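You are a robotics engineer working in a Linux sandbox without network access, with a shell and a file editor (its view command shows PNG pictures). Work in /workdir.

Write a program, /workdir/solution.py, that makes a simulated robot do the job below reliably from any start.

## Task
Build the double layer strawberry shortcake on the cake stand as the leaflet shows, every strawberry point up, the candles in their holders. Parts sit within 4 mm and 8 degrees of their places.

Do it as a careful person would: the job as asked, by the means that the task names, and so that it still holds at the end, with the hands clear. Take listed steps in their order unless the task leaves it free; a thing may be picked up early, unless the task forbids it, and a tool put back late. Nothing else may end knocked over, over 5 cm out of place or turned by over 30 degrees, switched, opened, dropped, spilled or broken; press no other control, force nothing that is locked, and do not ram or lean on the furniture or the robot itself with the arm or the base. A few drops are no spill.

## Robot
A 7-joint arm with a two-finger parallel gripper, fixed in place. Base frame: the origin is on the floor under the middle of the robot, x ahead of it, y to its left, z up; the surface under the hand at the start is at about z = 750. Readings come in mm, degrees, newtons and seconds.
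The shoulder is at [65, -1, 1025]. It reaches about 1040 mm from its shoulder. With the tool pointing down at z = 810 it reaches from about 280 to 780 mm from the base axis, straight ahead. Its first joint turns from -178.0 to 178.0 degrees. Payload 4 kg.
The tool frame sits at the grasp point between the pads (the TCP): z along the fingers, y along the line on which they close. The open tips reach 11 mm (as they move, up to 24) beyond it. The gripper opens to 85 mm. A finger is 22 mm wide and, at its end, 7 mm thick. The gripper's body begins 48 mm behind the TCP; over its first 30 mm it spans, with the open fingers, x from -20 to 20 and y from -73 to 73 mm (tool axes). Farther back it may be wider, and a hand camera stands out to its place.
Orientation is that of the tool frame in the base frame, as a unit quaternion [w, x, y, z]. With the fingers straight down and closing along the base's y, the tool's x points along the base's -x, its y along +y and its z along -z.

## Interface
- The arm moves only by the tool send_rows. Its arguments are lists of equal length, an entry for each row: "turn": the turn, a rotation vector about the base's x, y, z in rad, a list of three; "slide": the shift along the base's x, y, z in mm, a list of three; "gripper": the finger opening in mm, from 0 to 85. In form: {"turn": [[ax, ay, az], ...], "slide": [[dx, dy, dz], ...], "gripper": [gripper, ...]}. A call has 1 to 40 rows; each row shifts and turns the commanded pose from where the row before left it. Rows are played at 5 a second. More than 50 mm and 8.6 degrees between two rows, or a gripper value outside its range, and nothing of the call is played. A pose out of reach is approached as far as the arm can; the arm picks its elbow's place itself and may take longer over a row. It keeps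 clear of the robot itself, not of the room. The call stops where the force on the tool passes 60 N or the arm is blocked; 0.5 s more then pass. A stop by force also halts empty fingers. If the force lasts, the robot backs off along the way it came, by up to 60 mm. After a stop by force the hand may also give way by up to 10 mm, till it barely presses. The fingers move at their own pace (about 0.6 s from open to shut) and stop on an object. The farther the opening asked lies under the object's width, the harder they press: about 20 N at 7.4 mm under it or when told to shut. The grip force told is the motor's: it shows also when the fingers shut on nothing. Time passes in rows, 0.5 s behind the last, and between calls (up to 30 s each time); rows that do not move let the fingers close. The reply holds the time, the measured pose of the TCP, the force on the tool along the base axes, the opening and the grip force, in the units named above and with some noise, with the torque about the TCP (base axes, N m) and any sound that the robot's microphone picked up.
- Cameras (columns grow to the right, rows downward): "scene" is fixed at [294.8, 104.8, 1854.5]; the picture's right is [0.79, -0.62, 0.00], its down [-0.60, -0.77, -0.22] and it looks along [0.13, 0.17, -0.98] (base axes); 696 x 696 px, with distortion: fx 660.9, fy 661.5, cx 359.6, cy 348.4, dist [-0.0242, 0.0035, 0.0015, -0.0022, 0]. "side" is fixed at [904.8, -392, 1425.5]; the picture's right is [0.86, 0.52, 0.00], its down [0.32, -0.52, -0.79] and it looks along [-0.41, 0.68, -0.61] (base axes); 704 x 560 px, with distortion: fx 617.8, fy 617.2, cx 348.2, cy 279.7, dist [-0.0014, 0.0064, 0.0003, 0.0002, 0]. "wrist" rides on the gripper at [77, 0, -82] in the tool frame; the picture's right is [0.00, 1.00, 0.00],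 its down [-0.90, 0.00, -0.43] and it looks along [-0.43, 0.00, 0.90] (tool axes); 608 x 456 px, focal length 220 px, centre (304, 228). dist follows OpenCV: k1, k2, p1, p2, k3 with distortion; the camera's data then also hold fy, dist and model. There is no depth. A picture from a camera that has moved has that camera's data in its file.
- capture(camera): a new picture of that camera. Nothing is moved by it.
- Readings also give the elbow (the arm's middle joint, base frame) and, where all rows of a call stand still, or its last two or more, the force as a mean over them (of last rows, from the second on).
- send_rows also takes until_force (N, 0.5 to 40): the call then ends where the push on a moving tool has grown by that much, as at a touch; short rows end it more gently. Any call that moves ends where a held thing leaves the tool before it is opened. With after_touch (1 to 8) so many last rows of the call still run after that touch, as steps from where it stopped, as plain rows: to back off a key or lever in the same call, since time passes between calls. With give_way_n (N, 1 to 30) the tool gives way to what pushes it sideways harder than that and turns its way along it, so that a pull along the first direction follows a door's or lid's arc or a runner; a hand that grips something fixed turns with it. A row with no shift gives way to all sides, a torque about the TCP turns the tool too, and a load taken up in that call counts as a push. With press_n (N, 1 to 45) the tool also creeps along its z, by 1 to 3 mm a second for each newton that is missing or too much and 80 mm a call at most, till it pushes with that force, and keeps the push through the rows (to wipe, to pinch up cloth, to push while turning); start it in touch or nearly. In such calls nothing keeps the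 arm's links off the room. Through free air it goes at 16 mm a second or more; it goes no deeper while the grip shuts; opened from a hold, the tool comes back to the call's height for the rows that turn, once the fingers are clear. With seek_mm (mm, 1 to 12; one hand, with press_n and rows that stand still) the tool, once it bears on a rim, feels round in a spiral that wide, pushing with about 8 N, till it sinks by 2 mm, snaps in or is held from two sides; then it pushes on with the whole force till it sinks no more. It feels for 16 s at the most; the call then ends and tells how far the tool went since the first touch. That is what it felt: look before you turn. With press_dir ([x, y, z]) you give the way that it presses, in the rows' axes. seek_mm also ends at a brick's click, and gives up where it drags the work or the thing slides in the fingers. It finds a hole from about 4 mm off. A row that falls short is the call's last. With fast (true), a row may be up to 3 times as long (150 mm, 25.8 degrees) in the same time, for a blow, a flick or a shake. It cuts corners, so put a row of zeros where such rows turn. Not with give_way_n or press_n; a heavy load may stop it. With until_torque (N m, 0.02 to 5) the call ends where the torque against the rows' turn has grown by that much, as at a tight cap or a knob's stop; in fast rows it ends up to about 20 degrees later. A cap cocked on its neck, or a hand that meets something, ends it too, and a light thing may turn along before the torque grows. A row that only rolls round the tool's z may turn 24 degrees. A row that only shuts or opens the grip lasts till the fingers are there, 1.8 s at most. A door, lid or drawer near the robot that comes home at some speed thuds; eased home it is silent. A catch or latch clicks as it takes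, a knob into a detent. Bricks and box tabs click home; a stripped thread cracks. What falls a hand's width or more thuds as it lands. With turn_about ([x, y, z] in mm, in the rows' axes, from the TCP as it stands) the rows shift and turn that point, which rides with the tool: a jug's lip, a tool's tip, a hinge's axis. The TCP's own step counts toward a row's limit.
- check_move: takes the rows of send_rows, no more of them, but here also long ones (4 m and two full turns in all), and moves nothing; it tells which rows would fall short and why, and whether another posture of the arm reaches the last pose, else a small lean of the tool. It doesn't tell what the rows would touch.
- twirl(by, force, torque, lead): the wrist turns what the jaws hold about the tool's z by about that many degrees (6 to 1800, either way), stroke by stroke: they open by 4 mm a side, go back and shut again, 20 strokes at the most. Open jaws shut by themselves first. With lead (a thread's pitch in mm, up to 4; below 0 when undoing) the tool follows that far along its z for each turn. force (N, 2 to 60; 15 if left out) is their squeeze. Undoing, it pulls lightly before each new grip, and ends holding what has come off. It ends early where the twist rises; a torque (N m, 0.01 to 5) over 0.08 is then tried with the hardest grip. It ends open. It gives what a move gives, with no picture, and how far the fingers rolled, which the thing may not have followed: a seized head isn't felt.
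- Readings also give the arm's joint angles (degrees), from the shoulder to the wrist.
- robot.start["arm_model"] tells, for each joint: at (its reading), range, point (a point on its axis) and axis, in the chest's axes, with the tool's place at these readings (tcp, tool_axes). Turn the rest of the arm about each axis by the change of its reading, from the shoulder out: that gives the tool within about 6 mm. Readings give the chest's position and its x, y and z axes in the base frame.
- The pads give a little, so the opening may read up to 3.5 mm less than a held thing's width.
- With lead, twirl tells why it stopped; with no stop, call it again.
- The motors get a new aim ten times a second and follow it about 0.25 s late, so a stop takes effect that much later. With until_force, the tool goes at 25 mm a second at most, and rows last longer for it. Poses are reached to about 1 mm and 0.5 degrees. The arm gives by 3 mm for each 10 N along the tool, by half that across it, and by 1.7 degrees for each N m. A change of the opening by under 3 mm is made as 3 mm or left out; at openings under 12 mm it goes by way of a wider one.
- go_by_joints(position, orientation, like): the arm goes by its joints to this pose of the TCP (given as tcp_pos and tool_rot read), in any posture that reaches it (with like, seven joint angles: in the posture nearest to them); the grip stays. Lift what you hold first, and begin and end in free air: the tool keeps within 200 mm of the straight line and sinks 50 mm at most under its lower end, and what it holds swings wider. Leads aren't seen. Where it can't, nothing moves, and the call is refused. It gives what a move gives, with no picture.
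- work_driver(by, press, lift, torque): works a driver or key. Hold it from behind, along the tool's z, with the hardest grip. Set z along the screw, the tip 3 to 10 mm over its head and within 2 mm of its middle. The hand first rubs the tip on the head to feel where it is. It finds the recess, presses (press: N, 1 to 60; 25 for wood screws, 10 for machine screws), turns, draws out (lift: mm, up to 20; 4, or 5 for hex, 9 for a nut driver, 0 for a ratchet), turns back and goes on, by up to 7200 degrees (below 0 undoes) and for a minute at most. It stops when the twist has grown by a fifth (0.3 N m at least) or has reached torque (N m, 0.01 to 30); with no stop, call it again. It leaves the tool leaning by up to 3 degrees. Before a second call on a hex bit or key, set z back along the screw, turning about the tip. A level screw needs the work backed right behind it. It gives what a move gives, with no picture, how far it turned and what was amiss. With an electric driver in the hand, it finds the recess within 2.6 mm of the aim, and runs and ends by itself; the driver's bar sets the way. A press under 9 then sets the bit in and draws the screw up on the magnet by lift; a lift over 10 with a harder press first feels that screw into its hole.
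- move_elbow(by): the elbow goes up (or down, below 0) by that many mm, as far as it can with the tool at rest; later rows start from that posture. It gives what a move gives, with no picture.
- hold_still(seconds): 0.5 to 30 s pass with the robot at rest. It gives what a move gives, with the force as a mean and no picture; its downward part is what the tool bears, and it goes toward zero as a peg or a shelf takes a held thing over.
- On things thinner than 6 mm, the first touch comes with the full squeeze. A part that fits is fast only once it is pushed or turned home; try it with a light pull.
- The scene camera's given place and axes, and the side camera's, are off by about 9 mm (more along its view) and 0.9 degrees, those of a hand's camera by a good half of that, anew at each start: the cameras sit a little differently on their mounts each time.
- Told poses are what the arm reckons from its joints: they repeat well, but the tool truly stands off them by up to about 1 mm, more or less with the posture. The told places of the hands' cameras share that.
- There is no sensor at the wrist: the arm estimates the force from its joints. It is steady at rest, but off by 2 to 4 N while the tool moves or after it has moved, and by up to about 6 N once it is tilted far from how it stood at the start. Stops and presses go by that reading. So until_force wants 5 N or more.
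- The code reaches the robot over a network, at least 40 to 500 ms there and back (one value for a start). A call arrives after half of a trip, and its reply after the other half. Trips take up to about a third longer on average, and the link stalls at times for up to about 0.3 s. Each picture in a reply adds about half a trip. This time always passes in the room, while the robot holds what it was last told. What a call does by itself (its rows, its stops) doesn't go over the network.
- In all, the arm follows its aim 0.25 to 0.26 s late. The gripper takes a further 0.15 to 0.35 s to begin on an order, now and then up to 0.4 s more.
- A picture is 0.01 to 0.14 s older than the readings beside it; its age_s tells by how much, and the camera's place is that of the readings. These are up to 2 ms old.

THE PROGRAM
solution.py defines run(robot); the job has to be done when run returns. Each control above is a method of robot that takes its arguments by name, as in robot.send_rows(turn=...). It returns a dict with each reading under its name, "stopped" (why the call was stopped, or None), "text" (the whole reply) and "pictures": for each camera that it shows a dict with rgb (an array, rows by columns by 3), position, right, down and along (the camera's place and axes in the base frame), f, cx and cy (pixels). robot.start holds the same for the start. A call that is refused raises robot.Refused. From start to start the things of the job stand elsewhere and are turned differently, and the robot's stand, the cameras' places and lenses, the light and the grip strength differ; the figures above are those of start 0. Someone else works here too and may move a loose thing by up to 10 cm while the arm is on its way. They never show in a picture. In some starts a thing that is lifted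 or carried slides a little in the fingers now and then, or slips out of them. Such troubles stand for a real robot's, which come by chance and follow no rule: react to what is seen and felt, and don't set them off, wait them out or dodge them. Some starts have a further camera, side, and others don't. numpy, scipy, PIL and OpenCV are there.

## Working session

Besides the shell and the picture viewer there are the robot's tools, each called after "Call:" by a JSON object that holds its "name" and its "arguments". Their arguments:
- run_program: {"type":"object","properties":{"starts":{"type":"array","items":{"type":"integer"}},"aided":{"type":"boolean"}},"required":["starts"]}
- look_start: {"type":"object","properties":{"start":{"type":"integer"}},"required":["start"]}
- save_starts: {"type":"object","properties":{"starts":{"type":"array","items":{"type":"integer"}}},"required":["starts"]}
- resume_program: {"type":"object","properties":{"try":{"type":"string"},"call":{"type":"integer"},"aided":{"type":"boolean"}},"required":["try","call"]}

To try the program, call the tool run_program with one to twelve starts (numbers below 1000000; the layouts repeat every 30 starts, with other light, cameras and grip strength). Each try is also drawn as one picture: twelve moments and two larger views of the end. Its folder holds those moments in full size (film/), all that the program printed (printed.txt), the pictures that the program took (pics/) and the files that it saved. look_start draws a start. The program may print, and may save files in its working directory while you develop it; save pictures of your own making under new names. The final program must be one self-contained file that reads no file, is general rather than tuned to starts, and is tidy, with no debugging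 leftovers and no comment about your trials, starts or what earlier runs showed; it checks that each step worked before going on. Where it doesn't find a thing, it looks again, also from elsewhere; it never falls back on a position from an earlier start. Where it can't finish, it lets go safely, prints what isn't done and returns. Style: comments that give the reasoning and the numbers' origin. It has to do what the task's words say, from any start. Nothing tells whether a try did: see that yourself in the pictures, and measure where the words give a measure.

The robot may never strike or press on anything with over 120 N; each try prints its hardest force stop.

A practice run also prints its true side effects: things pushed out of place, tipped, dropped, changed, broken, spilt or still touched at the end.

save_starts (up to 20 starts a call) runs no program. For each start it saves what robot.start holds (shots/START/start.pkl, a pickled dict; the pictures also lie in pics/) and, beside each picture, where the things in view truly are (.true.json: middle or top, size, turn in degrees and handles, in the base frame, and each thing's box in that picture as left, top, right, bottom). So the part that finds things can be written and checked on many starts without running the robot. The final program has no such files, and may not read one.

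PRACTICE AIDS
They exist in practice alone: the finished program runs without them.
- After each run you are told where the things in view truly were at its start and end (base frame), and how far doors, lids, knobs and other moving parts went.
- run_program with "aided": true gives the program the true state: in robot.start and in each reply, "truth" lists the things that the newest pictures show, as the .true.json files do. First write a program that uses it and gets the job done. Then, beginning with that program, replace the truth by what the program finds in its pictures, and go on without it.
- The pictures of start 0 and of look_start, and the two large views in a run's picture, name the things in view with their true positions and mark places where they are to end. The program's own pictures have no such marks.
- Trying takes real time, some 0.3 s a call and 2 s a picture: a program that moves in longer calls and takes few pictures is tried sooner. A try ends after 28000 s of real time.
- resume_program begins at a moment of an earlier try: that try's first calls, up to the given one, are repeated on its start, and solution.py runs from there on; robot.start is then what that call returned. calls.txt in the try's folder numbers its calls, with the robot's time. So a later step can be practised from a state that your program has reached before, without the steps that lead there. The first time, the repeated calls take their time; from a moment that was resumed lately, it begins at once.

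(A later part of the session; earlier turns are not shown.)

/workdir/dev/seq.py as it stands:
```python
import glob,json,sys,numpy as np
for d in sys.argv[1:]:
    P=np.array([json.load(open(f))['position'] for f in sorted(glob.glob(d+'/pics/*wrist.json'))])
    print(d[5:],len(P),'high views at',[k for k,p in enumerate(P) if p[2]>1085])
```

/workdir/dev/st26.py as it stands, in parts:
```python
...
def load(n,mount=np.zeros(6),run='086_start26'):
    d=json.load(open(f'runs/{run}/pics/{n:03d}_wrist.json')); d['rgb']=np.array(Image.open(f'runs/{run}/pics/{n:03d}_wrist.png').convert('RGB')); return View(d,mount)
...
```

View /tmp/s317.png

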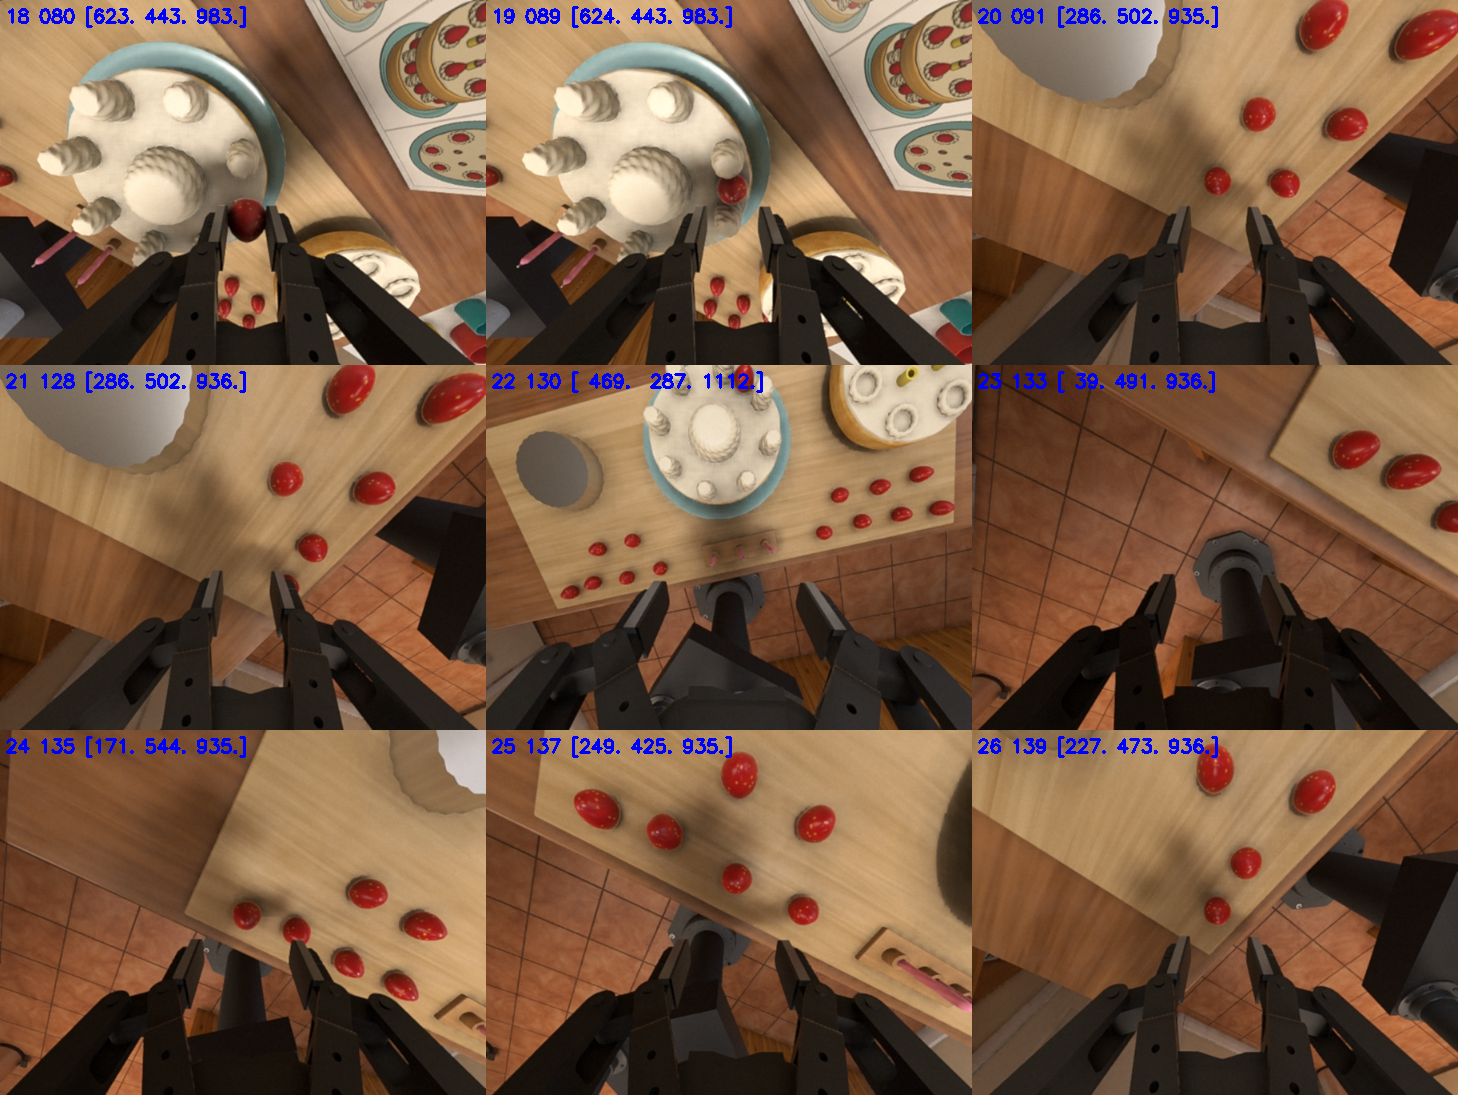

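Call:
{"name": "run_program", "arguments": {"starts": [324,325,326,327,328,329,340,343,356,357]}}

```text
start 324: the program ran to its end; ended at 753 s after 401 calls; force stops 0; side effects: none; picture: runs/100_start324/film.png
truly, at the start (base frame, mm): cake stand middle [528.0, 388.0, 777.0], turned -45.0 degrees; bottom sponge layer middle [346.0, 609.0, 825.0], turned -35.0 degrees; top sponge layer middle [746.0, 202.0, 816.0], turned -35.0 degrees; hulled strawberry middle [279.0, 374.0, 777.0], turned -45.0 degrees; hulled strawberry middle [300.0, 446.0, 777.0], turned 2.0 degrees; hulled strawberry middle [225.0, 422.0, 777.0], turned 49.0 degrees; hulled strawberry middle [249.0, 496.0, 777.0], turned 96.0 degrees; hulled strawberry middle [178.0, 477.0, 777.0], turned 143.0 degrees; hulled strawberry middle [195.0, 544.0, 777.0], turned -170.0 degrees; hulled strawberry middle [130.0, 530.0, 777.0], turned -123.0 degrees; hulled strawberry middle [509.0, 137.0, 777.0], turned -76.0 degrees; hulled strawberry middle [579.0, 156.0, 777.0], turned -29.0 degrees; hulled strawberry middle [563.0, 90.0, 777.0], turned 18.0 degrees; hulled strawberry middle [628.0, 103.0, 777.0], turned 65.0 degrees; hulled strawberry middle [612.0, 36.0, 777.0], turned 112.0 degrees; hulled strawberry middle [683.0, 56.0, 777.0], turned 159.0 degrees
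truly, at the end (base frame, mm): cake stand middle [528.0, 388.0, 777.0], turned -46.0 degrees; bottom sponge layer middle [528.0, 389.0, 821.0], turned -45.0 degrees; top sponge layer middle [529.0, 389.0, 883.0], turned -45.0 degrees; hulled strawberry middle [528.0, 312.0, 840.0], turned -69.0 degrees; hulled strawberry middle [474.0, 334.0, 840.0], turned -19.0 degrees; hulled strawberry middle [452.0, 389.0, 840.0], turned 27.0 degrees; hulled strawberry middle [476.0, 443.0, 840.0], turned 75.0 degrees; hulled strawberry middle [529.0, 464.0, 840.0], turned 114.0 degrees; hulled strawberry middle [583.0, 441.0, 840.0], turned 155.0 degrees; hulled strawberry middle [603.0, 387.0, 840.0], turned -167.0 degrees; hulled strawberry middle [582.0, 334.0, 840.0], turned -61.0 degrees; hulled strawberry middle [478.0, 440.0, 911.0], turned -1.0 degrees; hulled strawberry middle [599.0, 406.0, 911.0], turned 43.0 degrees; hulled strawberry middle [510.0, 319.0, 911.0], turned 89.0 degrees; hulled strawberry middle [547.0, 458.0, 911.0], turned 149.0 degrees; hulled strawberry middle [459.0, 371.0, 911.0], turned -168.0 degrees
The cake is built.

start 325: the program ran to its end; ended at 760 s after 427 calls; force stops 0; side effects: none; picture: runs/100_start325/film.png
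truly, at the start (base frame, mm): cake stand middle [547.0, 365.0, 777.0], turned -45.0 degrees; bottom sponge layer middle [363.0, 584.0, 825.0], turned -35.0 degrees; top sponge layer middle [767.0, 181.0, 816.0], turned -35.0 degrees; hulled strawberry middle [298.0, 349.0, 777.0], turned -45.0 degrees; hulled strawberry middle [319.0, 421.0, 777.0], turned 2.0 degrees; hulled strawberry middle [244.0, 397.0, 777.0], turned 49.0 degrees; hulled strawberry middle [268.0, 471.0, 777.0], turned 96.0 degrees; hulled strawberry middle [197.0, 451.0, 777.0], turned 143.0 degrees; hulled strawberry middle [212.0, 518.0, 777.0], turned -170.0 degrees; hulled strawberry middle [148.0, 504.0, 777.0], turned -123.0 degrees; hulled strawberry middle [530.0, 114.0, 777.0], turned -76.0 degrees; hulled strawberry middle [600.0, 133.0, 777.0], turned -29.0 degrees; hulled strawberry middle [585.0, 67.0, 777.0], turned 18.0 degrees; hulled strawberry middle [650.0, 81.0, 777.0], turned 65.0 degrees; hulled strawberry middle [633.0, 14.0, 777.0], turned 112.0 degrees; hulled strawberry middle [705.0, 34.0, 777.0], turned 159.0 degrees
truly, at the end (base frame, mm): cake stand middle [547.0, 365.0, 777.0], turned -45.0 degrees; bottom sponge layer middle [547.0, 365.0, 821.0], turned -45.0 degrees; top sponge layer middle [548.0, 365.0, 883.0], turned -45.0 degrees; hulled strawberry middle [548.0, 289.0, 840.0], turned -67.0 degrees; hulled strawberry middle [493.0, 312.0, 840.0], turned -19.0 degrees; hulled strawberry middle [471.0, 365.0, 840.0], turned 28.0 degrees; hulled strawberry middle [493.0, 418.0, 840.0], turned 76.0 degrees; hulled strawberry middle [547.0, 441.0, 840.0], turned 115.0 degrees; hulled strawberry middle [600.0, 419.0, 840.0], turned 157.0 degrees;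 hulled strawberry middle [623.0, 366.0, 840.0], turned -165.0 degrees; hulled strawberry middle [601.0, 312.0, 840.0], turned -60.0 degrees; hulled strawberry middle [497.0, 416.0, 911.0], turned -1.0 degrees; hulled strawberry middle [617.0, 384.0, 911.0], turned 44.0 degrees; hulled strawberry middle [530.0, 295.0, 911.0], turned 89.0 degrees; hulled strawberry middle [567.0, 434.0, 911.0], turned 150.0 degrees; hulled strawberry middle [478.0, 347.0, 911.0], turned -168.0 degrees
The cake is built.

start 326: the program ran to its end; ended at 750 s after 411 calls; force stops 0; side effects: none; picture: runs/100_start326/film.png
truly, at the start (base frame, mm): cake stand middle [569.0, 346.0, 777.0], turned -45.0 degrees; bottom sponge layer middle [385.0, 566.0, 825.0], turned -35.0 degrees; top sponge layer middle [787.0, 161.0, 816.0], turned -35.0 degrees; hulled strawberry middle [319.0, 330.0, 777.0], turned -45.0 degrees; hulled strawberry middle [340.0, 402.0, 777.0], turned 2.0 degrees; hulled strawberry middle [265.0, 379.0, 777.0], turned 49.0 degrees; hulled strawberry middle [289.0, 453.0, 777.0], turned 96.0 degrees; hulled strawberry middle [218.0, 433.0, 777.0], turned 143.0 degrees; hulled strawberry middle [234.0, 500.0, 777.0], turned -170.0 degrees; hulled strawberry middle [169.0, 486.0, 777.0], turned -123.0 degrees; hulled strawberry middle [550.0, 95.0, 777.0], turned -76.0 degrees; hulled strawberry middle [620.0, 114.0, 777.0], turned -29.0 degrees; hulled strawberry middle [605.0, 48.0, 777.0], turned 18.0 degrees; hulled strawberry middle [670.0, 62.0, 777.0], turned 65.0 degrees; hulled strawberry middle [654.0, -5.0, 777.0], turned 112.0 degrees; hulled strawberry middle [725.0, 15.0, 777.0], turned 159.0 degrees
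truly, at the end (base frame, mm): cake stand middle [569.0, 346.0, 777.0], turned -45.0 degrees; bottom sponge layer middle [569.0, 346.0, 821.0], turned -45.0 degrees; top sponge layer middle [568.0, 345.0, 883.0], turned -45.0 degrees; hulled strawberry middle [569.0, 270.0, 840.0], turned -66.0 degrees; hulled strawberry middle [514.0, 293.0, 840.0], turned -19.0 degrees; hulled strawberry middle [492.0, 347.0, 840.0], turned 29.0 degrees; hulled strawberry middle [515.0, 400.0, 840.0], turned 77.0 degrees; hulled strawberry middle [569.0, 422.0, 840.0], turned 116.0 degrees; hulled strawberry middle [622.0, 399.0, 840.0], turned 157.0 degrees; hulled strawberry middle [643.0, 346.0, 840.0], turned -165.0 degrees; hulled strawberry middle [622.0, 292.0, 840.0], turned -61.0 degrees; hulled strawberry middle [518.0, 395.0, 911.0], turned -2.0 degrees; hulled strawberry middle [637.0, 363.0, 911.0], turned 43.0 degrees; hulled strawberry middle [549.0, 276.0, 911.0], turned 87.0 degrees; hulled strawberry middle [587.0, 415.0, 911.0], turned 148.0 degrees; hulled strawberry middle [499.0, 326.0, 911.0], turned -170.0 degrees
The cake is built.

start 327: the program ran to its end; ended at 753 s after 419 calls; force stops 0; side effects: none; picture: runs/100_start327/film.png
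truly, at the start (base frame, mm): cake stand middle [547.0, 365.0, 777.0], turned -45.0 degrees; bottom sponge layer middle [363.0, 584.0, 825.0], turned -35.0 degrees; top sponge layer middle [767.0, 181.0, 816.0], turned -35.0 degrees; hulled strawberry middle [298.0, 349.0, 777.0], turned -45.0 degrees; hulled strawberry middle [319.0, 421.0, 777.0], turned 2.0 degrees; hulled strawberry middle [244.0, 397.0, 777.0], turned 49.0 degrees; hulled strawberry middle [268.0, 471.0, 777.0], turned 96.0 degrees; hulled strawberry middle [197.0, 451.0, 777.0], turned 143.0 degrees; hulled strawberry middle [212.0, 518.0, 777.0], turned -170.0 degrees; hulled strawberry middle [148.0, 504.0, 777.0], turned -123.0 degrees; hulled strawberry middle [530.0, 114.0, 777.0], turned -76.0 degrees; hulled strawberry middle [600.0, 133.0, 777.0], turned -29.0 degrees; hulled strawberry middle [585.0, 67.0, 777.0], turned 18.0 degrees; hulled strawberry middle [650.0, 81.0, 777.0], turned 65.0 degrees; hulled strawberry middle [633.0, 14.0, 777.0], turned 112.0 degrees; hulled strawberry middle [705.0, 34.0, 777.0], turned 159.0 degrees
truly, at the end (base frame, mm): cake stand middle [547.0, 365.0, 777.0], turned -45.0 degrees; bottom sponge layer middle [548.0, 365.0, 821.0], turned -45.0 degrees; top sponge layer middle [548.0, 366.0, 883.0], turned -45.0 degrees; hulled strawberry middle [548.0, 290.0, 840.0], turned -68.0 degrees; hulled strawberry middle [493.0, 311.0, 840.0], turned -18.0 degrees; hulled strawberry middle [472.0, 365.0, 840.0], turned 29.0 degrees; hulled strawberry middle [495.0, 420.0, 840.0], turned 76.0 degrees; hulled strawberry middle [547.0, 441.0, 840.0], turned 115.0 degrees; hulled strawberry middle [601.0, 418.0, 840.0], turned 157.0 degrees;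 hulled strawberry middle [623.0, 365.0, 840.0], turned -166.0 degrees; hulled strawberry middle [602.0, 311.0, 840.0], turned -60.0 degrees; hulled strawberry middle [497.0, 416.0, 911.0], turned 0.0 degrees; hulled strawberry middle [618.0, 384.0, 911.0], turned 39.0 degrees; hulled strawberry middle [530.0, 296.0, 911.0], turned 88.0 degrees; hulled strawberry middle [567.0, 435.0, 911.0], turned 149.0 degrees; hulled strawberry middle [479.0, 346.0, 911.0], turned -169.0 degrees
The cake is built.

start 328: the program ran to its end; ended at 821 s after 407 calls; force stops 0; side effects: none; picture: runs/100_start328/film.png
truly, at the start (base frame, mm): cake stand middle [547.0, 365.0, 777.0], turned -45.0 degrees; bottom sponge layer middle [363.0, 584.0, 825.0], turned -35.0 degrees; top sponge layer middle [767.0, 181.0, 816.0], turned -35.0 degrees; hulled strawberry middle [298.0, 349.0, 777.0], turned -45.0 degrees; hulled strawberry middle [319.0, 421.0, 777.0], turned 2.0 degrees; hulled strawberry middle [244.0, 397.0, 777.0], turned 49.0 degrees; hulled strawberry middle [268.0, 471.0, 777.0], turned 96.0 degrees; hulled strawberry middle [197.0, 451.0, 777.0], turned 143.0 degrees; hulled strawberry middle [212.0, 518.0, 777.0], turned -170.0 degrees; hulled strawberry middle [148.0, 504.0, 777.0], turned -123.0 degrees; hulled strawberry middle [530.0, 114.0, 777.0], turned -76.0 degrees; hulled strawberry middle [600.0, 133.0, 777.0], turned -29.0 degrees; hulled strawberry middle [585.0, 67.0, 777.0], turned 18.0 degrees; hulled strawberry middle [650.0, 81.0, 777.0], turned 65.0 degrees; hulled strawberry middle [633.0, 14.0, 777.0], turned 112.0 degrees; hulled strawberry middle [705.0, 34.0, 777.0], turned 159.0 degrees
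truly, at the end (base frame, mm): cake stand middle [542.0, 306.0, 777.0], turned -44.0 degrees; bottom sponge layer middle [543.0, 306.0, 821.0], turned -45.0 degrees; top sponge layer middle [543.0, 307.0, 883.0], turned -45.0 degrees; hulled strawberry middle [543.0, 230.0, 840.0], turned -72.0 degrees; hulled strawberry middle [489.0, 252.0, 840.0], turned -24.0 degrees; hulled strawberry middle [467.0, 307.0, 840.0], turned 23.0 degrees; hulled strawberry middle [489.0, 360.0, 840.0], turned 71.0 degrees; hulled strawberry middle [543.0, 382.0, 840.0], turned 112.0 degrees; hulled strawberry middle [597.0, 359.0, 840.0], turned 153.0 degrees; hulled strawberry middle [618.0, 306.0, 840.0], turned -170.0 degrees; hulled strawberry middle [596.0, 252.0, 840.0], turned -65.0 degrees; hulled strawberry middle [492.0, 357.0, 911.0], turned -6.0 degrees; hulled strawberry middle [612.0, 325.0, 911.0], turned 39.0 degrees; hulled strawberry middle [525.0, 236.0, 911.0], turned 82.0 degrees; hulled strawberry middle [562.0, 376.0, 911.0], turned 145.0 degrees; hulled strawberry middle [473.0, 287.0, 911.0], turned -172.0 degrees
Stopped, as a candle would not go into its holder. Not done: the candles, the last check

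start 329: the program ran to its end; ended at 1001 s after 472 calls; force stops 0; side effects: none; picture: runs/100_start329/film.png
truly, at the start (base frame, mm): cake stand middle [547.0, 365.0, 777.0], turned -45.0 degrees; bottom sponge layer middle [363.0, 584.0, 825.0], turned -35.0 degrees; top sponge layer middle [767.0, 181.0, 816.0], turned -35.0 degrees; hulled strawberry middle [298.0, 349.0, 777.0], turned -45.0 degrees; hulled strawberry middle [319.0, 421.0, 777.0], turned 2.0 degrees; hulled strawberry middle [244.0, 397.0, 777.0], turned 49.0 degrees; hulled strawberry middle [268.0, 471.0, 777.0], turned 96.0 degrees; hulled strawberry middle [196.0, 451.0, 777.0], turned 143.0 degrees; hulled strawberry middle [212.0, 518.0, 777.0], turned -170.0 degrees; hulled strawberry middle [148.0, 504.0, 777.0], turned -123.0 degrees; hulled strawberry middle [530.0, 114.0, 777.0], turned -76.0 degrees; hulled strawberry middle [600.0, 133.0, 777.0], turned -29.0 degrees; hulled strawberry middle [585.0, 67.0, 777.0], turned 18.0 degrees; hulled strawberry middle [650.0, 81.0, 777.0], turned 65.0 degrees; hulled strawberry middle [633.0, 14.0, 777.0], turned 112.0 degrees; hulled strawberry middle [705.0, 34.0, 777.0], turned 159.0 degrees
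truly, at the end (base frame, mm): cake stand middle [547.0, 365.0, 777.0], turned -45.0 degrees; bottom sponge layer middle [548.0, 365.0, 821.0], turned -45.0 degrees; top sponge layer middle [547.0, 364.0, 883.0], turned -45.0 degrees; hulled strawberry middle [548.0, 289.0, 840.0], turned -67.0 degrees; hulled strawberry middle [495.0, 312.0, 840.0], turned -18.0 degrees; hulled strawberry middle [471.0, 366.0, 840.0], turned 28.0 degrees; hulled strawberry middle [495.0, 419.0, 840.0], turned 76.0 degrees; hulled strawberry middle [548.0, 441.0, 840.0], turned 116.0 degrees; hulled strawberry middle [602.0, 419.0, 840.0], turned 156.0 degrees; hulled strawberry middle [625.0, 365.0, 840.0], turned -158.0 degrees; hulled strawberry middle [602.0, 312.0, 840.0], turned -61.0 degrees; hulled strawberry middle [498.0, 415.0, 911.0], turned -2.0 degrees; hulled strawberry middle [616.0, 382.0, 911.0], turned 42.0 degrees; hulled strawberry middle [531.0, 296.0, 911.0], turned 88.0 degrees; hulled strawberry middle [565.0, 433.0, 911.0], turned 149.0 degrees; hulled strawberry middle [480.0, 347.0, 911.0], turned -169.0 degrees
The cake is built.

start 340: the program ran to its end; ended at 806 s after 442 calls; force stops 0; side effects: none; picture: runs/100_start340/film.png
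truly, at the start (base frame, mm): cake stand middle [556.0, 353.0, 777.0], turned -45.0 degrees; bottom sponge layer middle [372.0, 572.0, 825.0], turned -35.0 degrees; top sponge layer middle [775.0, 170.0, 816.0], turned -35.0 degrees; hulled strawberry middle [306.0, 337.0, 777.0], turned -45.0 degrees; hulled strawberry middle [327.0, 409.0, 777.0], turned 2.0 degrees; hulled strawberry middle [252.0, 385.0, 777.0], turned 49.0 degrees; hulled strawberry middle [276.0, 459.0, 777.0], turned 96.0 degrees; hulled strawberry middle [205.0, 439.0, 777.0], turned 143.0 degrees; hulled strawberry middle [221.0, 506.0, 777.0], turned -170.0 degrees; hulled strawberry middle [156.0, 492.0, 777.0], turned -123.0 degrees; hulled strawberry middle [539.0, 103.0, 777.0], turned -76.0 degrees; hulled strawberry middle [609.0, 122.0, 777.0], turned -29.0 degrees; hulled strawberry middle [594.0, 56.0, 777.0], turned 18.0 degrees; hulled strawberry middle [659.0, 70.0, 777.0], turned 65.0 degrees; hulled strawberry middle [643.0, 3.0, 777.0], turned 112.0 degrees; hulled strawberry middle [714.0, 23.0, 777.0], turned 159.0 degrees
truly, at the end (base frame, mm): cake stand middle [556.0, 353.0, 777.0], turned -45.0 degrees; bottom sponge layer middle [555.0, 354.0, 821.0], turned -45.0 degrees; top sponge layer middle [555.0, 353.0, 883.0], turned -45.0 degrees; hulled strawberry middle [556.0, 277.0, 840.0], turned -66.0 degrees; hulled strawberry middle [502.0, 300.0, 840.0], turned -19.0 degrees; hulled strawberry middle [479.0, 354.0, 840.0], turned 29.0 degrees; hulled strawberry middle [501.0, 406.0, 840.0], turned 76.0 degrees; hulled strawberry middle [556.0, 430.0, 840.0], turned 115.0 degrees; hulled strawberry middle [609.0, 406.0, 840.0], turned 158.0 degrees; hulled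 strawberry middle [631.0, 353.0, 840.0], turned -165.0 degrees; hulled strawberry middle [608.0, 300.0, 840.0], turned -60.0 degrees; hulled strawberry middle [504.0, 404.0, 911.0], turned -2.0 degrees; hulled strawberry middle [624.0, 371.0, 911.0], turned 43.0 degrees; hulled strawberry middle [537.0, 284.0, 911.0], turned 87.0 degrees; hulled strawberry middle [574.0, 423.0, 911.0], turned 149.0 degrees; hulled strawberry middle [486.0, 335.0, 911.0], turned -169.0 degrees
The cake is built.

start 343: the program ran to its end; ended at 798 s after 411 calls; force stops 0; side effects: none; picture: runs/100_start343/film.png
truly, at the start (base frame, mm): cake stand middle [547.0, 365.0, 777.0], turned -45.0 degrees; bottom sponge layer middle [363.0, 584.0, 825.0], turned -35.0 degrees; top sponge layer middle [767.0, 181.0, 816.0], turned -35.0 degrees; hulled strawberry middle [298.0, 349.0, 777.0], turned -45.0 degrees; hulled strawberry middle [319.0, 421.0, 777.0], turned 2.0 degrees; hulled strawberry middle [244.0, 397.0, 777.0], turned 49.0 degrees; hulled strawberry middle [268.0, 471.0, 777.0], turned 96.0 degrees; hulled strawberry middle [197.0, 451.0, 777.0], turned 143.0 degrees; hulled strawberry middle [212.0, 518.0, 777.0], turned -170.0 degrees; hulled strawberry middle [148.0, 504.0, 777.0], turned -123.0 degrees; hulled strawberry middle [530.0, 114.0, 777.0], turned -76.0 degrees; hulled strawberry middle [600.0, 133.0, 777.0], turned -29.0 degrees; hulled strawberry middle [585.0, 67.0, 777.0], turned 18.0 degrees; hulled strawberry middle [650.0, 81.0, 777.0], turned 65.0 degrees; hulled strawberry middle [633.0, 14.0, 777.0], turned 112.0 degrees; hulled strawberry middle [705.0, 34.0, 777.0], turned 159.0 degrees
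truly, at the end (base frame, mm): cake stand middle [547.0, 365.0, 777.0], turned -45.0 degrees; bottom sponge layer middle [547.0, 365.0, 821.0], turned -45.0 degrees; top sponge layer middle [547.0, 365.0, 883.0], turned -45.0 degrees; hulled strawberry middle [547.0, 288.0, 840.0], turned -68.0 degrees; hulled strawberry middle [493.0, 311.0, 840.0], turned -19.0 degrees; hulled strawberry middle [472.0, 366.0, 840.0], turned 28.0 degrees; hulled strawberry middle [493.0, 419.0, 840.0], turned 76.0 degrees; hulled strawberry middle [548.0, 440.0, 840.0], turned 115.0 degrees; hulled strawberry middle [602.0, 418.0, 840.0], turned 157.0 degrees; hulled strawberry middle [623.0, 365.0, 840.0], turned -166.0 degrees; hulled strawberry middle [601.0, 310.0, 840.0], turned -60.0 degrees; hulled strawberry middle [498.0, 416.0, 911.0], turned -1.0 degrees; hulled strawberry middle [617.0, 382.0, 911.0], turned 43.0 degrees; hulled strawberry middle [529.0, 296.0, 911.0], turned 89.0 degrees; hulled strawberry middle [566.0, 434.0, 911.0], turned 149.0 degrees; hulled strawberry middle [479.0, 348.0, 911.0], turned -169.0 degrees
The cake is built.

start 356: the program ran to its end; ended at 743 s after 421 calls; force stops 0; side effects: none; picture: runs/100_start356/film.png
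truly, at the start (base frame, mm): cake stand middle [569.0, 346.0, 777.0], turned -45.0 degrees; bottom sponge layer middle [385.0, 566.0, 825.0], turned -35.0 degrees; top sponge layer middle [787.0, 161.0, 816.0], turned -35.0 degrees; hulled strawberry middle [319.0, 330.0, 777.0], turned -45.0 degrees; hulled strawberry middle [340.0, 402.0, 777.0], turned 2.0 degrees; hulled strawberry middle [265.0, 379.0, 777.0], turned 49.0 degrees; hulled strawberry middle [289.0, 453.0, 777.0], turned 96.0 degrees; hulled strawberry middle [218.0, 433.0, 777.0], turned 143.0 degrees; hulled strawberry middle [234.0, 500.0, 777.0], turned -170.0 degrees; hulled strawberry middle [169.0, 486.0, 777.0], turned -123.0 degrees; hulled strawberry middle [550.0, 95.0, 777.0], turned -76.0 degrees; hulled strawberry middle [620.0, 114.0, 777.0], turned -29.0 degrees; hulled strawberry middle [605.0, 48.0, 777.0], turned 18.0 degrees; hulled strawberry middle [670.0, 62.0, 777.0], turned 65.0 degrees; hulled strawberry middle [654.0, -5.0, 777.0], turned 112.0 degrees; hulled strawberry middle [725.0, 15.0, 777.0], turned 159.0 degrees
truly, at the end (base frame, mm): cake stand middle [569.0, 346.0, 777.0], turned -45.0 degrees; bottom sponge layer middle [569.0, 346.0, 821.0], turned -45.0 degrees; top sponge layer middle [568.0, 345.0, 883.0], turned -45.0 degrees; hulled strawberry middle [569.0, 270.0, 840.0], turned -66.0 degrees; hulled strawberry middle [515.0, 292.0, 840.0], turned -18.0 degrees; hulled strawberry middle [492.0, 347.0, 840.0], turned 29.0 degrees; hulled strawberry middle [515.0, 400.0, 840.0], turned 76.0 degrees; hulled strawberry middle [570.0, 422.0, 840.0], turned 116.0 degrees; hulled strawberry middle [624.0, 398.0, 840.0], turned 157.0 degrees; hulled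 strawberry middle [645.0, 345.0, 840.0], turned -166.0 degrees; hulled strawberry middle [622.0, 292.0, 840.0], turned -60.0 degrees; hulled strawberry middle [518.0, 397.0, 911.0], turned -1.0 degrees; hulled strawberry middle [638.0, 363.0, 911.0], turned 43.0 degrees; hulled strawberry middle [550.0, 276.0, 911.0], turned 88.0 degrees; hulled strawberry middle [587.0, 414.0, 911.0], turned 149.0 degrees; hulled strawberry middle [500.0, 327.0, 911.0], turned -169.0 degrees
The cake is built.

start 357: the program ran to its end; ended at 769 s after 401 calls; force stops 0; side effects: none; picture: runs/100_start357/film.png
truly, at the start (base frame, mm): cake stand middle [547.0, 365.0, 777.0], turned -45.0 degrees; bottom sponge layer middle [363.0, 584.0, 825.0], turned -35.0 degrees; top sponge layer middle [767.0, 181.0, 816.0], turned -35.0 degrees; hulled strawberry middle [298.0, 349.0, 777.0], turned -45.0 degrees; hulled strawberry middle [319.0, 421.0, 777.0], turned 2.0 degrees; hulled strawberry middle [244.0, 397.0, 777.0], turned 49.0 degrees; hulled strawberry middle [268.0, 471.0, 777.0], turned 96.0 degrees; hulled strawberry middle [197.0, 451.0, 777.0], turned 143.0 degrees; hulled strawberry middle [212.0, 518.0, 777.0], turned -170.0 degrees; hulled strawberry middle [148.0, 504.0, 777.0], turned -123.0 degrees; hulled strawberry middle [530.0, 114.0, 777.0], turned -76.0 degrees; hulled strawberry middle [600.0, 133.0, 777.0], turned -29.0 degrees; hulled strawberry middle [585.0, 67.0, 777.0], turned 18.0 degrees; hulled strawberry middle [650.0, 81.0, 777.0], turned 65.0 degrees; hulled strawberry middle [633.0, 14.0, 777.0], turned 112.0 degrees; hulled strawberry middle [705.0, 34.0, 777.0], turned 159.0 degrees
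truly, at the end (base frame, mm): cake stand middle [547.0, 365.0, 777.0], turned -45.0 degrees; bottom sponge layer middle [548.0, 364.0, 821.0], turned -45.0 degrees; top sponge layer middle [547.0, 365.0, 883.0], turned -45.0 degrees; hulled strawberry middle [548.0, 289.0, 840.0], turned -67.0 degrees; hulled strawberry middle [494.0, 310.0, 840.0], turned -18.0 degrees; hulled strawberry middle [472.0, 365.0, 840.0], turned 28.0 degrees; hulled strawberry middle [494.0, 418.0, 840.0], turned 77.0 degrees; hulled strawberry middle [548.0, 441.0, 840.0], turned 115.0 degrees; hulled strawberry middle [603.0, 417.0, 840.0], turned 157.0 degrees; hulled strawberry middle [624.0, 364.0, 840.0], turned -165.0 degrees; hulled strawberry middle [602.0, 311.0, 840.0], turned -61.0 degrees; hulled strawberry middle [497.0, 416.0, 911.0], turned -1.0 degrees; hulled strawberry middle [616.0, 384.0, 911.0], turned 43.0 degrees; hulled strawberry middle [530.0, 296.0, 911.0], turned 88.0 degrees; hulled strawberry middle [565.0, 435.0, 911.0], turned 149.0 degrees; hulled strawberry middle [478.0, 346.0, 911.0], turned -169.0 degrees
The cake is built.
```

```bash
cd /workdir && python dev/seq.py runs/100_*; tail -75 runs/100_start328/calls.txt | awk '{printf "%s %s %s| ",$1,$2,substr($4,1,4)}'; python - <<'EOF'
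import glob,cv2,numpy as np,json
fs=sorted(glob.glob('/workdir/runs/100_start328/pics/*wrist.png'))
ims=[]
for k in range(len(fs)-12,len(fs)):
    im=cv2.resize(cv2.imread(fs[k])[60:400,104:504],(400,340)); p=json.load(open(fs[k][:-3]+'json'))['position']
    cv2.putText(im,f'{k} {fs[k][-13:-10]} {np.round(p)}',(5,22),0,.6,(255,0,0),2); ims.append(im)
cv2.imwrite('/tmp/s328.png',np.vstack([np.hstack(ims[k:k+4]) for k in (0,4,8)]))
EOF
```

```text
100_start324 75 high views at [0, 1, 2, 43, 44, 63, 66, 69, 72, 73, 74]
100_start325 76 high views at [0, 1, 2, 43, 44, 45, 64, 67, 70, 73, 74, 75]
100_start326 75 high views at [0, 1, 2, 43, 44, 63, 66, 69, 72, 73, 74]
100_start327 82 high views at [0, 1, 2, 45, 46, 70, 73, 76, 79, 80, 81]
100_start328 75 high views at [0, 1, 2, 44, 45, 65]
100_start329 83 high views at [0, 1, 2, 50, 51, 71, 74, 77, 80, 81, 82]
100_start340 78 high views at [0, 1, 2, 43, 44, 45, 46, 47, 66, 69, 72, 75, 76, 77]
100_start343 78 high views at [0, 1, 2, 45, 46, 66, 69, 72, 75, 76, 77]
100_start356 76 high views at [0, 1, 2, 43, 44, 45, 64, 67, 70, 73, 74, 75]
100_start357 77 high views at [0, 1, 2, 44, 45, 65, 68, 71, 74, 75, 76]
333 660.5 send| 334 661.8 send| 335 663.2 send| 336 664.5 send| 337 665.8 hold| 338 667.4 send| 339 672.6 send| 340 672.8 capt| 341 675.5 send| 342 675.8 capt| 343 677.3 send| 344 678.6 send| 345 680.0 send| 346 681.7 send| 347 683.5 send| 348 685.4 send| 349 685.7 capt| 350 693.0 send| 351 693.3 capt| 352 695.8 send| 353 697.1 send| 354 698.5 send| 355 699.8 send| 356 701.0 hold| 357 702.4 send| 358 703.8 send| 359 705.0 hold| 360 706.6 send| 361 710.5 send| 362 710.8 capt| 363 713.6 send| 364 714.9 send| 365 716.3 send| 366 717.6 send| 367 719.4 send| 368 721.1 send| 369 723.1 send| 370 723.3 capt| 371 727.6 send| 372 727.9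 capt| 373 732.4 send| 374 732.6 capt| 375 736.9 send| 376 738.3 send| 377 739.6 send| 378 741.0 send| 379 743.2 send| 380 745.3 send| 381 750.1 send| 382 750.4 capt| 383 755.7 send| 384 760.1 send| 385 761.6 send| 386 761.9 capt| 387 766.6 send| 388 766.9 capt| 389 772.0 send| 390 776.5 send| 391 778.0 send| 392 778.3 capt| 393 783.0 send| 394 783.2 capt| 395 788.5 send| 396 793.1 send| 397 794.7 send| 398 795.0 capt| 399 799.7 send| 400 800.0 capt| 401 805.0 send| 402 809.6 send| 403 811.2 send| 404 811.4 capt| 405 815.5 send| 406 817.3 send| 407 820.8 send| 
```

View /tmp/s328.png

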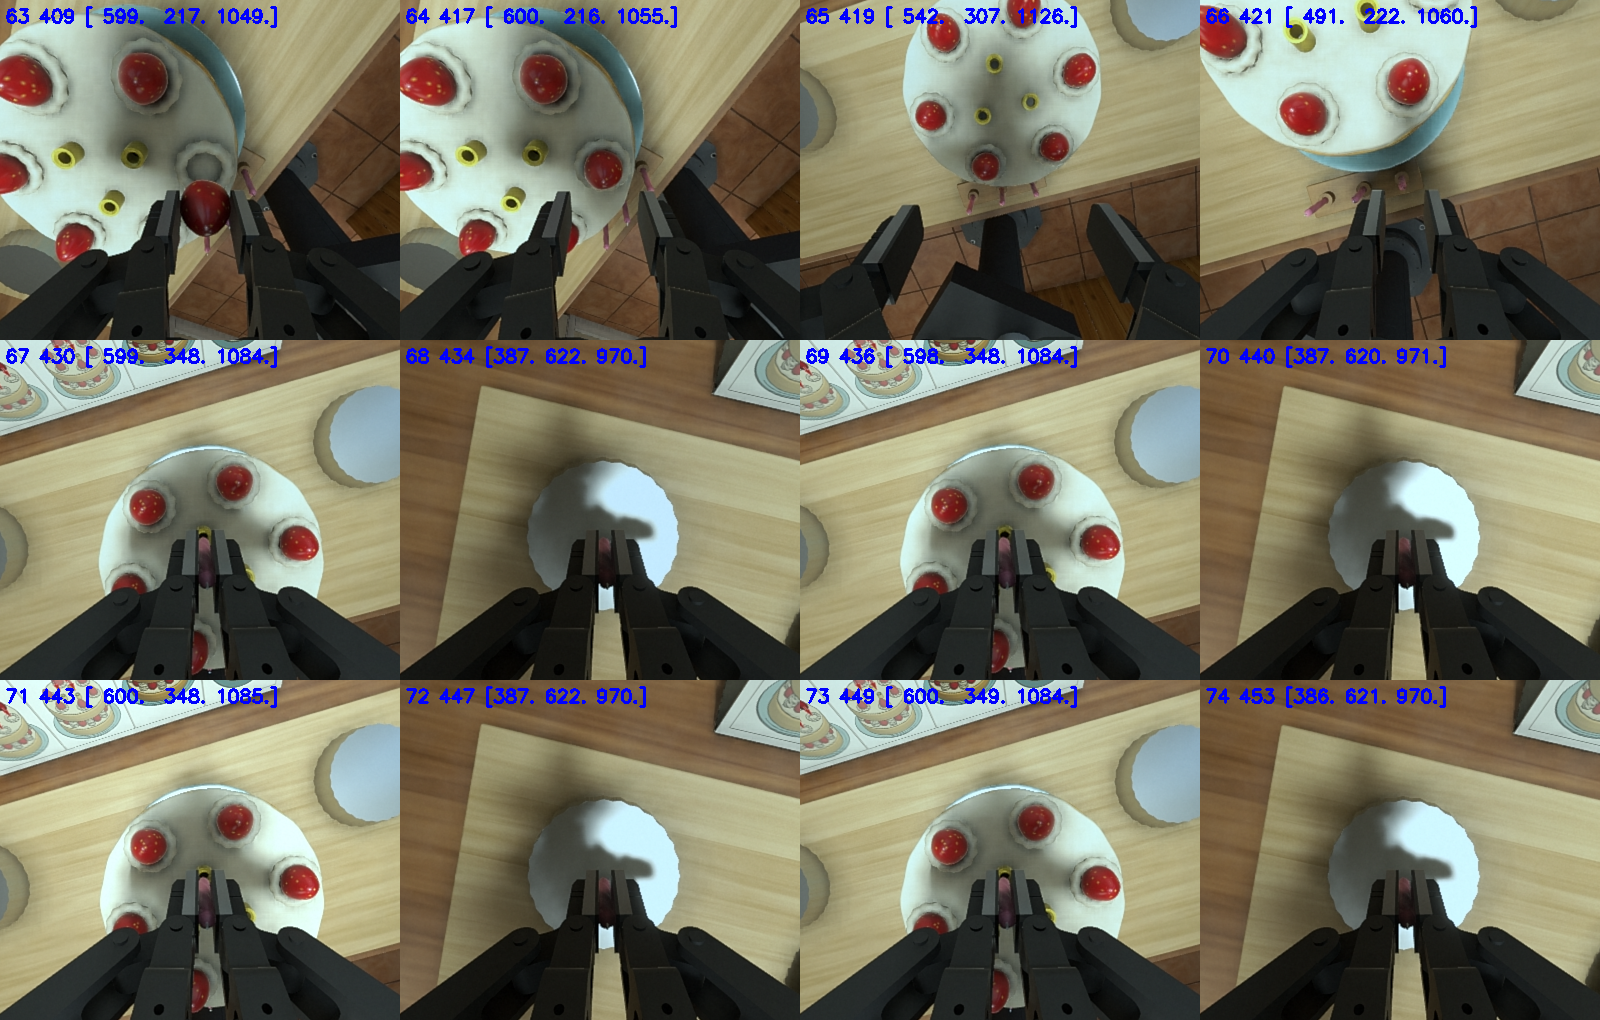

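```bash
cd /workdir && grep -n "CANDLE" src/p2_kit.py; sed -n 1,135p src/p3_vision.py; sed -n 1,40p src/p2_kit.py
```

```text
16:CANDLE_FOOT = 9.          # above the board, while the candle stands in its socket
45:CANDLE = [lathe([(0, 2.), (3, 3.8), (65.5, 3.8), (68.5, 2.)], (1, -2, 1), steps=24)]
46:CANDLE_TOP = [lathe([(SOCKET_DEPTH, 3.85), (65.5, 3.8), (68.5, 2.)], (1, -2, 1), steps=24)]
47:CANDLE_END = [lathe([(0, 2.), (3, 3.8), (28, 3.8)], (1, -2, 1), steps=24)]
class View:
    """A picture and its camera. `mount` corrects the told camera pose, in the camera's axes."""

    def __init__(self, picture, mount=np.zeros(6)):
        axes = np.column_stack([picture['right'], picture['down'], picture['along']])
        self.told = Pose(np.array(picture['position'], float), Rotation.from_matrix(axes).as_matrix())
        self.camera = varied(self.told, mount)
        self.focal = np.array([picture['f'], picture.get('fy', picture['f'])])
        # The told centre counts from the corner of the first pixel, arrays from its middle.
        self.centre = np.array([picture['cx'], picture['cy']]) - .5
        self.rgb = cv2.GaussianBlur(picture['rgb'].astype(np.float32), (0, 0), .7)
        # Ratios of colours are differences of logarithms; the offset calms the grain in the dark.
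        self.log = np.log(self.rgb + 10)

    def project(self, points, camera=None):
        camera = self.camera if camera is None else camera
        local = (points - camera.pos) @ camera.rot
        return local[..., :2] / np.maximum(local[..., 2:], 1.) * self.focal + self.centre

    def ray(self, pixel):
        return self.camera.rot @ np.append((pixel - self.centre) / self.focal, 1.)

    def on_level(self, pixel, z):
        ray = self.ray(pixel)
        return self.camera.pos + ray * (z - self.camera.pos[2]) / ray[2]

    def shows(self, pixels, margin=2):
        size = np.array(self.rgb.shape[1::-1])
        return np.all((pixels >= margin) & (pixels < size - 1 - margin), axis=-1)


def sample(image, pixels):
    """The image's values at an array (rows, columns, 2) of pixels."""
    return cv2.remap(image, pixels.astype(np.float32), None, cv2.INTER_LINEAR, borderMode=cv2.BORDER_REPLICATE)


def outline(view, part, pose):
    """Evenly spread points on a part's outline, in the body's frame, and their outward normals in the picture."""
    pixels = view.project(placed(pose, part.cloud))
    corner = cv2.convexHull(pixels.astype(np.float32), returnPoints=False).ravel()
    corner = np.append(corner, corner[0])
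    sides = np.diff(pixels[corner], axis=0)
    length = np.linalg.norm(sides, axis=1) + 1e-9
    ends = np.cumsum(length)
    along = np.linspace(0, ends[-1], int(np.clip(ends[-1] / 2.5, 20, 160)), endpoint=False)
    k = np.searchsorted(ends, along)
    rest = ((ends[k] - along) / length[k])[:, None]
    points = part.cloud[corner[k]] * rest + part.cloud[corner[k + 1]] * (1 - rest)
    return points, sides[k, ::-1] * [1, -1] / length[k, None]


Edges = namedtuple('Edges', 'view points normals pixels weights')


def find_edges(view, shape, pose, reach):
    """For each point of the outline, the strongest step of colour within `reach` pixels across it."""
    offsets = np.arange(-reach - 1, reach + 1.01, .5)
    middles = offsets[1:-1]
    found = []
    for part in shape:
        points, normals = outline(view, part, pose)
        pixels = view.project(placed(pose, points))
        profile = sample(view.rgb, pixels[:, None] + normals[:, None] * offsets[:, None])
        step = profile[:, :-2] - profile[:, 2:]
        step = np.linalg.norm(step, axis=2) if part.contrast is None else np.maximum(step @ part.contrast, 1e-6)
        best = middles[np.argmax(step * np.exp(-.5 * (middles / reach) ** 2), axis=1)]
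        step = step * (abs(middles - best[:, None]) <= 1.5)
        height = step.max(axis=1)
        crest = np.maximum(step - .5 * height[:, None], 0) + 1e-9
        # Faint steps count less; 3 grey levels a pixel is about the cameras' grain.
        weights = np.minimum(height / max(np.median(height), 3.), 1.) * view.shows(pixels)
        found.append((points, normals, pixels + normals * (crest @ middles / crest.sum(axis=1))[:, None], weights))
    return Edges(view, *map(np.concatenate, zip(*found)))


def edge_gaps(edges, pose, camera=None):
    """How many pixels each found edge lies inside the body's outline."""
    return ((edges.view.project(placed(pose, edges.points), camera) - edges.pixels) * edges.normals).sum(axis=1)


def fit(views, shape, pose, free, reaches=(6, 3, 2)):
    """Moves a shape's outline onto the edges in the pictures. `free` lists the entries of `varied`
    that may change. Returns the pose and the share of the outline that then lies on an edge."""
    basis = np.eye(6)[list(free)]
    for reach in reaches:
        found = [find_edges(view, shape, pose, reach) for view in views]
        weights = np.concatenate([edges.weights for edges in found])

        def gaps(x):
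            return np.concatenate([edge_gaps(edges, varied(pose, x @ basis)) for edges in found])

        # The faint pull toward no change keeps a freedom that the pictures do not show at rest.
        x = least_squares(lambda x: np.append(weights * gaps(x), .02 * x), np.zeros(len(basis)),
                          loss='cauchy', f_scale=reach / 4, max_nfev=15).x
        share = np.mean(weights * (abs(gaps(x)) < 1))
        pose = varied(pose, x @ basis)
    return pose, share


def blobs(mask, least):
    """The pixels of each patch of the mask that has at least so many."""
    labels, _ = ndimage.label(ndimage.binary_fill_holes(mask))
    found = []
    for k, box in enumerate(ndimage.find_objects(labels)):
        rows, columns = np.nonzero(labels[box] == k + 1)
        if len(rows) >= least:
            found.append(np.column_stack([columns + box[1].start, rows + box[0].start]))
    return found


def find_discs(view, mix, z, radius, around, span, hidden=.25):
    """Level discs whose `mix` of log colours is higher than that of their surroundings, the clearest
    first, as (contrast, centre). The contrast must hold all the way round but for the `hidden`
    share, which the corners of the leaflet and the links of the arm do not manage."""
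    cell = 4
    steps = np.arange(-span - radius, span + radius, cell)
    grid = np.dstack([*np.meshgrid(steps + around[0], steps + around[1]), np.full((len(steps),) * 2, z)])
    pixels = view.project(grid)
    plan = ndimage.gaussian_filter(sample(view.log @ np.float32(mix), pixels), 1.)

    def beside(angle, distance):
        return np.roll(plan, -np.round(flat(angle, distance / cell)[1::-1]).astype(int), axis=(0, 1))

    falls = [beside(a, radius - 12) - beside(a, radius + 12) for a in range(0, 360, 15)]
    score = np.quantile(falls, hidden, axis=0) + .1 * np.mean(falls, axis=0)
    score *= view.shows(pixels) & (np.linalg.norm(grid[..., :2] - around[:2], axis=2) < span)
    peaks = (score == ndimage.maximum_filter(score, int(2 * radius / cell))) & (score > .1)
    return sorted(zip(score[peaks], grid[peaks]), key=lambda disc: -disc[0])


def fit_layer(view, layer, z, span=21):
    """Fits a layer that lies level at this height, within `span` of where it was and turned any way.
    Returns its pose, and by how many standard deviations that beats the other poses tried."""
    slopes = np.dstack([cv2.Sobel(view.log, -1, *order) for order in ((1, 0), (0, 1))])
    edginess = ndimage.gaussian_filter(np.sqrt(np.linalg.norm(slopes, axis=2)), 1.)
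# ---------------------------------------------------------------------------------------------
# The kit. Sizes were measured in calibrated hand-camera pictures and by touch. Where a thing
# stands, and how high the board lies, is never assumed: that is looked up in every run.
# ---------------------------------------------------------------------------------------------

STAND_RADIUS = 122.7
RIM_HEIGHT = 28.7         # the stand's rim, above the board
DISH_HEIGHT = 24.2        # the floor of its dish, above the board
TIN_RADIUS = 62.          # each layer waits on an upturned tin that stands loose on the board
TIN_HEIGHT = 28.
LAYER_RADIUS = 97.5
LAYER_THICKNESS = 38.     # a layer's frame sits in the middle of its upper face
PEAK_HEIGHT = 32.6        # the cream peaks of the bottom layer, which carry the top layer
HOLDER_HEIGHT = 14.2
BERRY_WIDTH = 27.4
CANDLE_FOOT = 9.          # above the board, while the candle stands in its socket
SOCKET_DEPTH = 13.        # so much of it is hidden there, and again in its holder

PEAKS = [flat(22.5 + 45 * k, 80.) for k in range(8)]
GAPS = [flat(45 * k, 76.) for k in range(8)]          # the lower berries go between the peaks
RINGS = [flat(60 * k, 72.) for k in range(6)]         # the upper ones into rings of cream
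HOLDERS = [flat(90 + 120 * k, 27.) for k in range(3)]

# A shape is a list of convex parts. `contrast` is the mix of red, green and blue that is higher
# inside the part's outline than outside it, or None where the light decides which side is darker.
Part = namedtuple('Part', 'cloud contrast')


def lathe(profile, contrast, centre=np.zeros(3), steps=36):
    """A round part, from its (height, radius) pairs."""
    angles = np.linspace(0, 360, steps, endpoint=False)
    return Part(np.array([centre + flat(a, r) + z * UP for z, r in profile for a in angles]), contrast)


STAND = [lathe([(RIM_HEIGHT, STAND_RADIUS)], (-1, 0, 1), steps=120)]
PEAK_PARTS = [[lathe([(3.4, 15.5), (30.4, 10.2)], None, 1.007 * peak)] for peak in PEAKS]
MOUND = [lathe([(10., 37.3)], None, steps=60)]   # of cream, in the middle of the bottom layer
HOLDER_PARTS = ([lathe([(HOLDER_HEIGHT, 4.3)], (-1, -1, 0), holder) for holder in HOLDERS]
                + [lathe([(0, 7.7), (HOLDER_HEIGHT, 7.7)], (0, 1, -1.2), holder) for holder in HOLDERS])
RING_PARTS = [[lathe([(4.8, 14.4)], (-1, -1, -1), ring), lathe([(5.6, 20.6)], (1, 1, 1), ring)] for ring in RINGS]
```

```bash
cd /workdir && sed -n 148,215p src/p5_bench.py; python - <<'EOF'
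import glob,cv2,numpy as np,json
ims=[]
for d,ks in (('100_start328',(67,68,69)),('100_start326',(65,68,71))):
  fs=sorted(glob.glob(f'/workdir/runs/{d}/pics/*wrist.png'))
  for k in ks:
    ims.append(cv2.resize(cv2.imread(fs[k])[225:315,269:349],None,fx=5,fy=5,interpolation=cv2.INTER_CUBIC))
cv2.imwrite('/tmp/z328.png',np.vstack([np.hstack(ims[k:k+3]) for k in (0,3)]))
EOF
```

```text
                self.stand = standing(stand)
                if touched and apart(stand, dish.pos) < 70:
                    self.board, self.stand = board, standing(at(stand, board))
                    return view
        raise Trouble('the dish of the stand was not felt')

    def calibrate_camera(self, views):
        """The told camera pose is off by several mm, more than a ring or a holder forgives. The
        berries beside each layer serve as targets; pictures of them are added to the given ones."""
        overview = views[0]
        spots = [overview.on_level(patch.mean(axis=0), self.board + 13) for patch in blobs(red_mask(overview), 50)]
        # Those printed on the leaflet seem to lie far behind the stand.
        spots = [spot for spot in spots
                 if apart(spot, self.stand.pos) < 500 and apart(spot, np.zeros(2)) < apart(self.stand.pos, np.zeros(2)) + 100]
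        if not spots:
            raise Trouble('no berries were found')
        for layer, poses in ((self.bottom, ((0, 28), (-80, -12), (80, 20))), (self.top, ((80, -12), (0, 0), (-80, 20)))) * 2:
            group = np.mean(sorted(spots, key=lambda spot: apart(spot, layer.pos))[:7], axis=0)
            for twist, lean in poses:
                azimuth = azimuth_of(group) + twist
                self.travel(camera_at(group - 235 * pointing(azimuth, lean - 14)[:, 2], azimuth, lean), 85.)
                views.append(self.look())
            found = layer is self.top and calibrate(views, self.stand)
            if found:
                self.mount, self.loose['berry'] = found
                for view in views:
                    view.camera = varied(view.told, self.mount)
                return
        raise Trouble('the hand camera could not be calibrated')

    def find_stand(self):
        for height in (270., 270., 360.):
            view = self.look_down(at(self.stand.pos, self.board), height)
            for stand in find_rims(view, self.board, self.stand.pos, hidden=.45):   # a layer may lie across the rim
                moved = apart(stand, self.stand.pos)
                self.stand, share = fit([view], STAND, standing(stand), (0, 1), (10, 4, 2))
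                if share > .4 and moved < 30:
                    return
        raise Trouble('the stand was not found')

    def find_layer(self, layer, *levels):
        """Notes the pose of a layer that lies level at one of these heights, and returns the picture.
        Where it is not just where it was, looks round for it."""
        # The best of thousands of wrong poses leads by 3 to 7, a bare layer by 10 to 25. In between, it looks again.
        for height, span, sure in ((205., 21, 9), (205., 39, 9), (300., 39, 9), (205., 39, 8), (205., 21, 6.7)):
            # At the edge of its reach the arm has to lean outward.
            view = self.look_down(at(layer.pos, levels[0]), height, 18. if apart(layer.pos, np.zeros(2)) > 720 else 10.)
            pose, lead = max((fit_layer(view, layer, z, span) for z in levels), key=lambda fitted: fitted[1])
            if lead > 6.7:
                layer.note(pose)
                if lead > sure:
                    return view
            else:
                for _, centre in find_discs(view, (0, 0, 1), levels[0], LAYER_RADIUS, layer.pos, 130)[:1]:
                    layer.note(Pose(centre, layer.rot))
        raise Trouble('a sponge layer was not found lying level')

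    def approach(self, layer, pose, opening=None):
        """Brings the tool to a pose just over a layer, and returns a picture from there. If that does
        not show the layer where it was, it is looked up anew, and the hand follows it."""
        self.travel(pose, opening)
        view, before = self.look(), layer.pos
        if apart(fit_layer(view, layer, before[2])[0].pos, before) < 4:
            return view
        self.find_layer(layer, before[2])
        by = layer.pos - before
        if apart(before, self.stand.pos) < 25 and np.linalg.norm(by) > 3:   # it went with the stand, and so did all else on it
            self.stand = shifted(self.stand, by)
```

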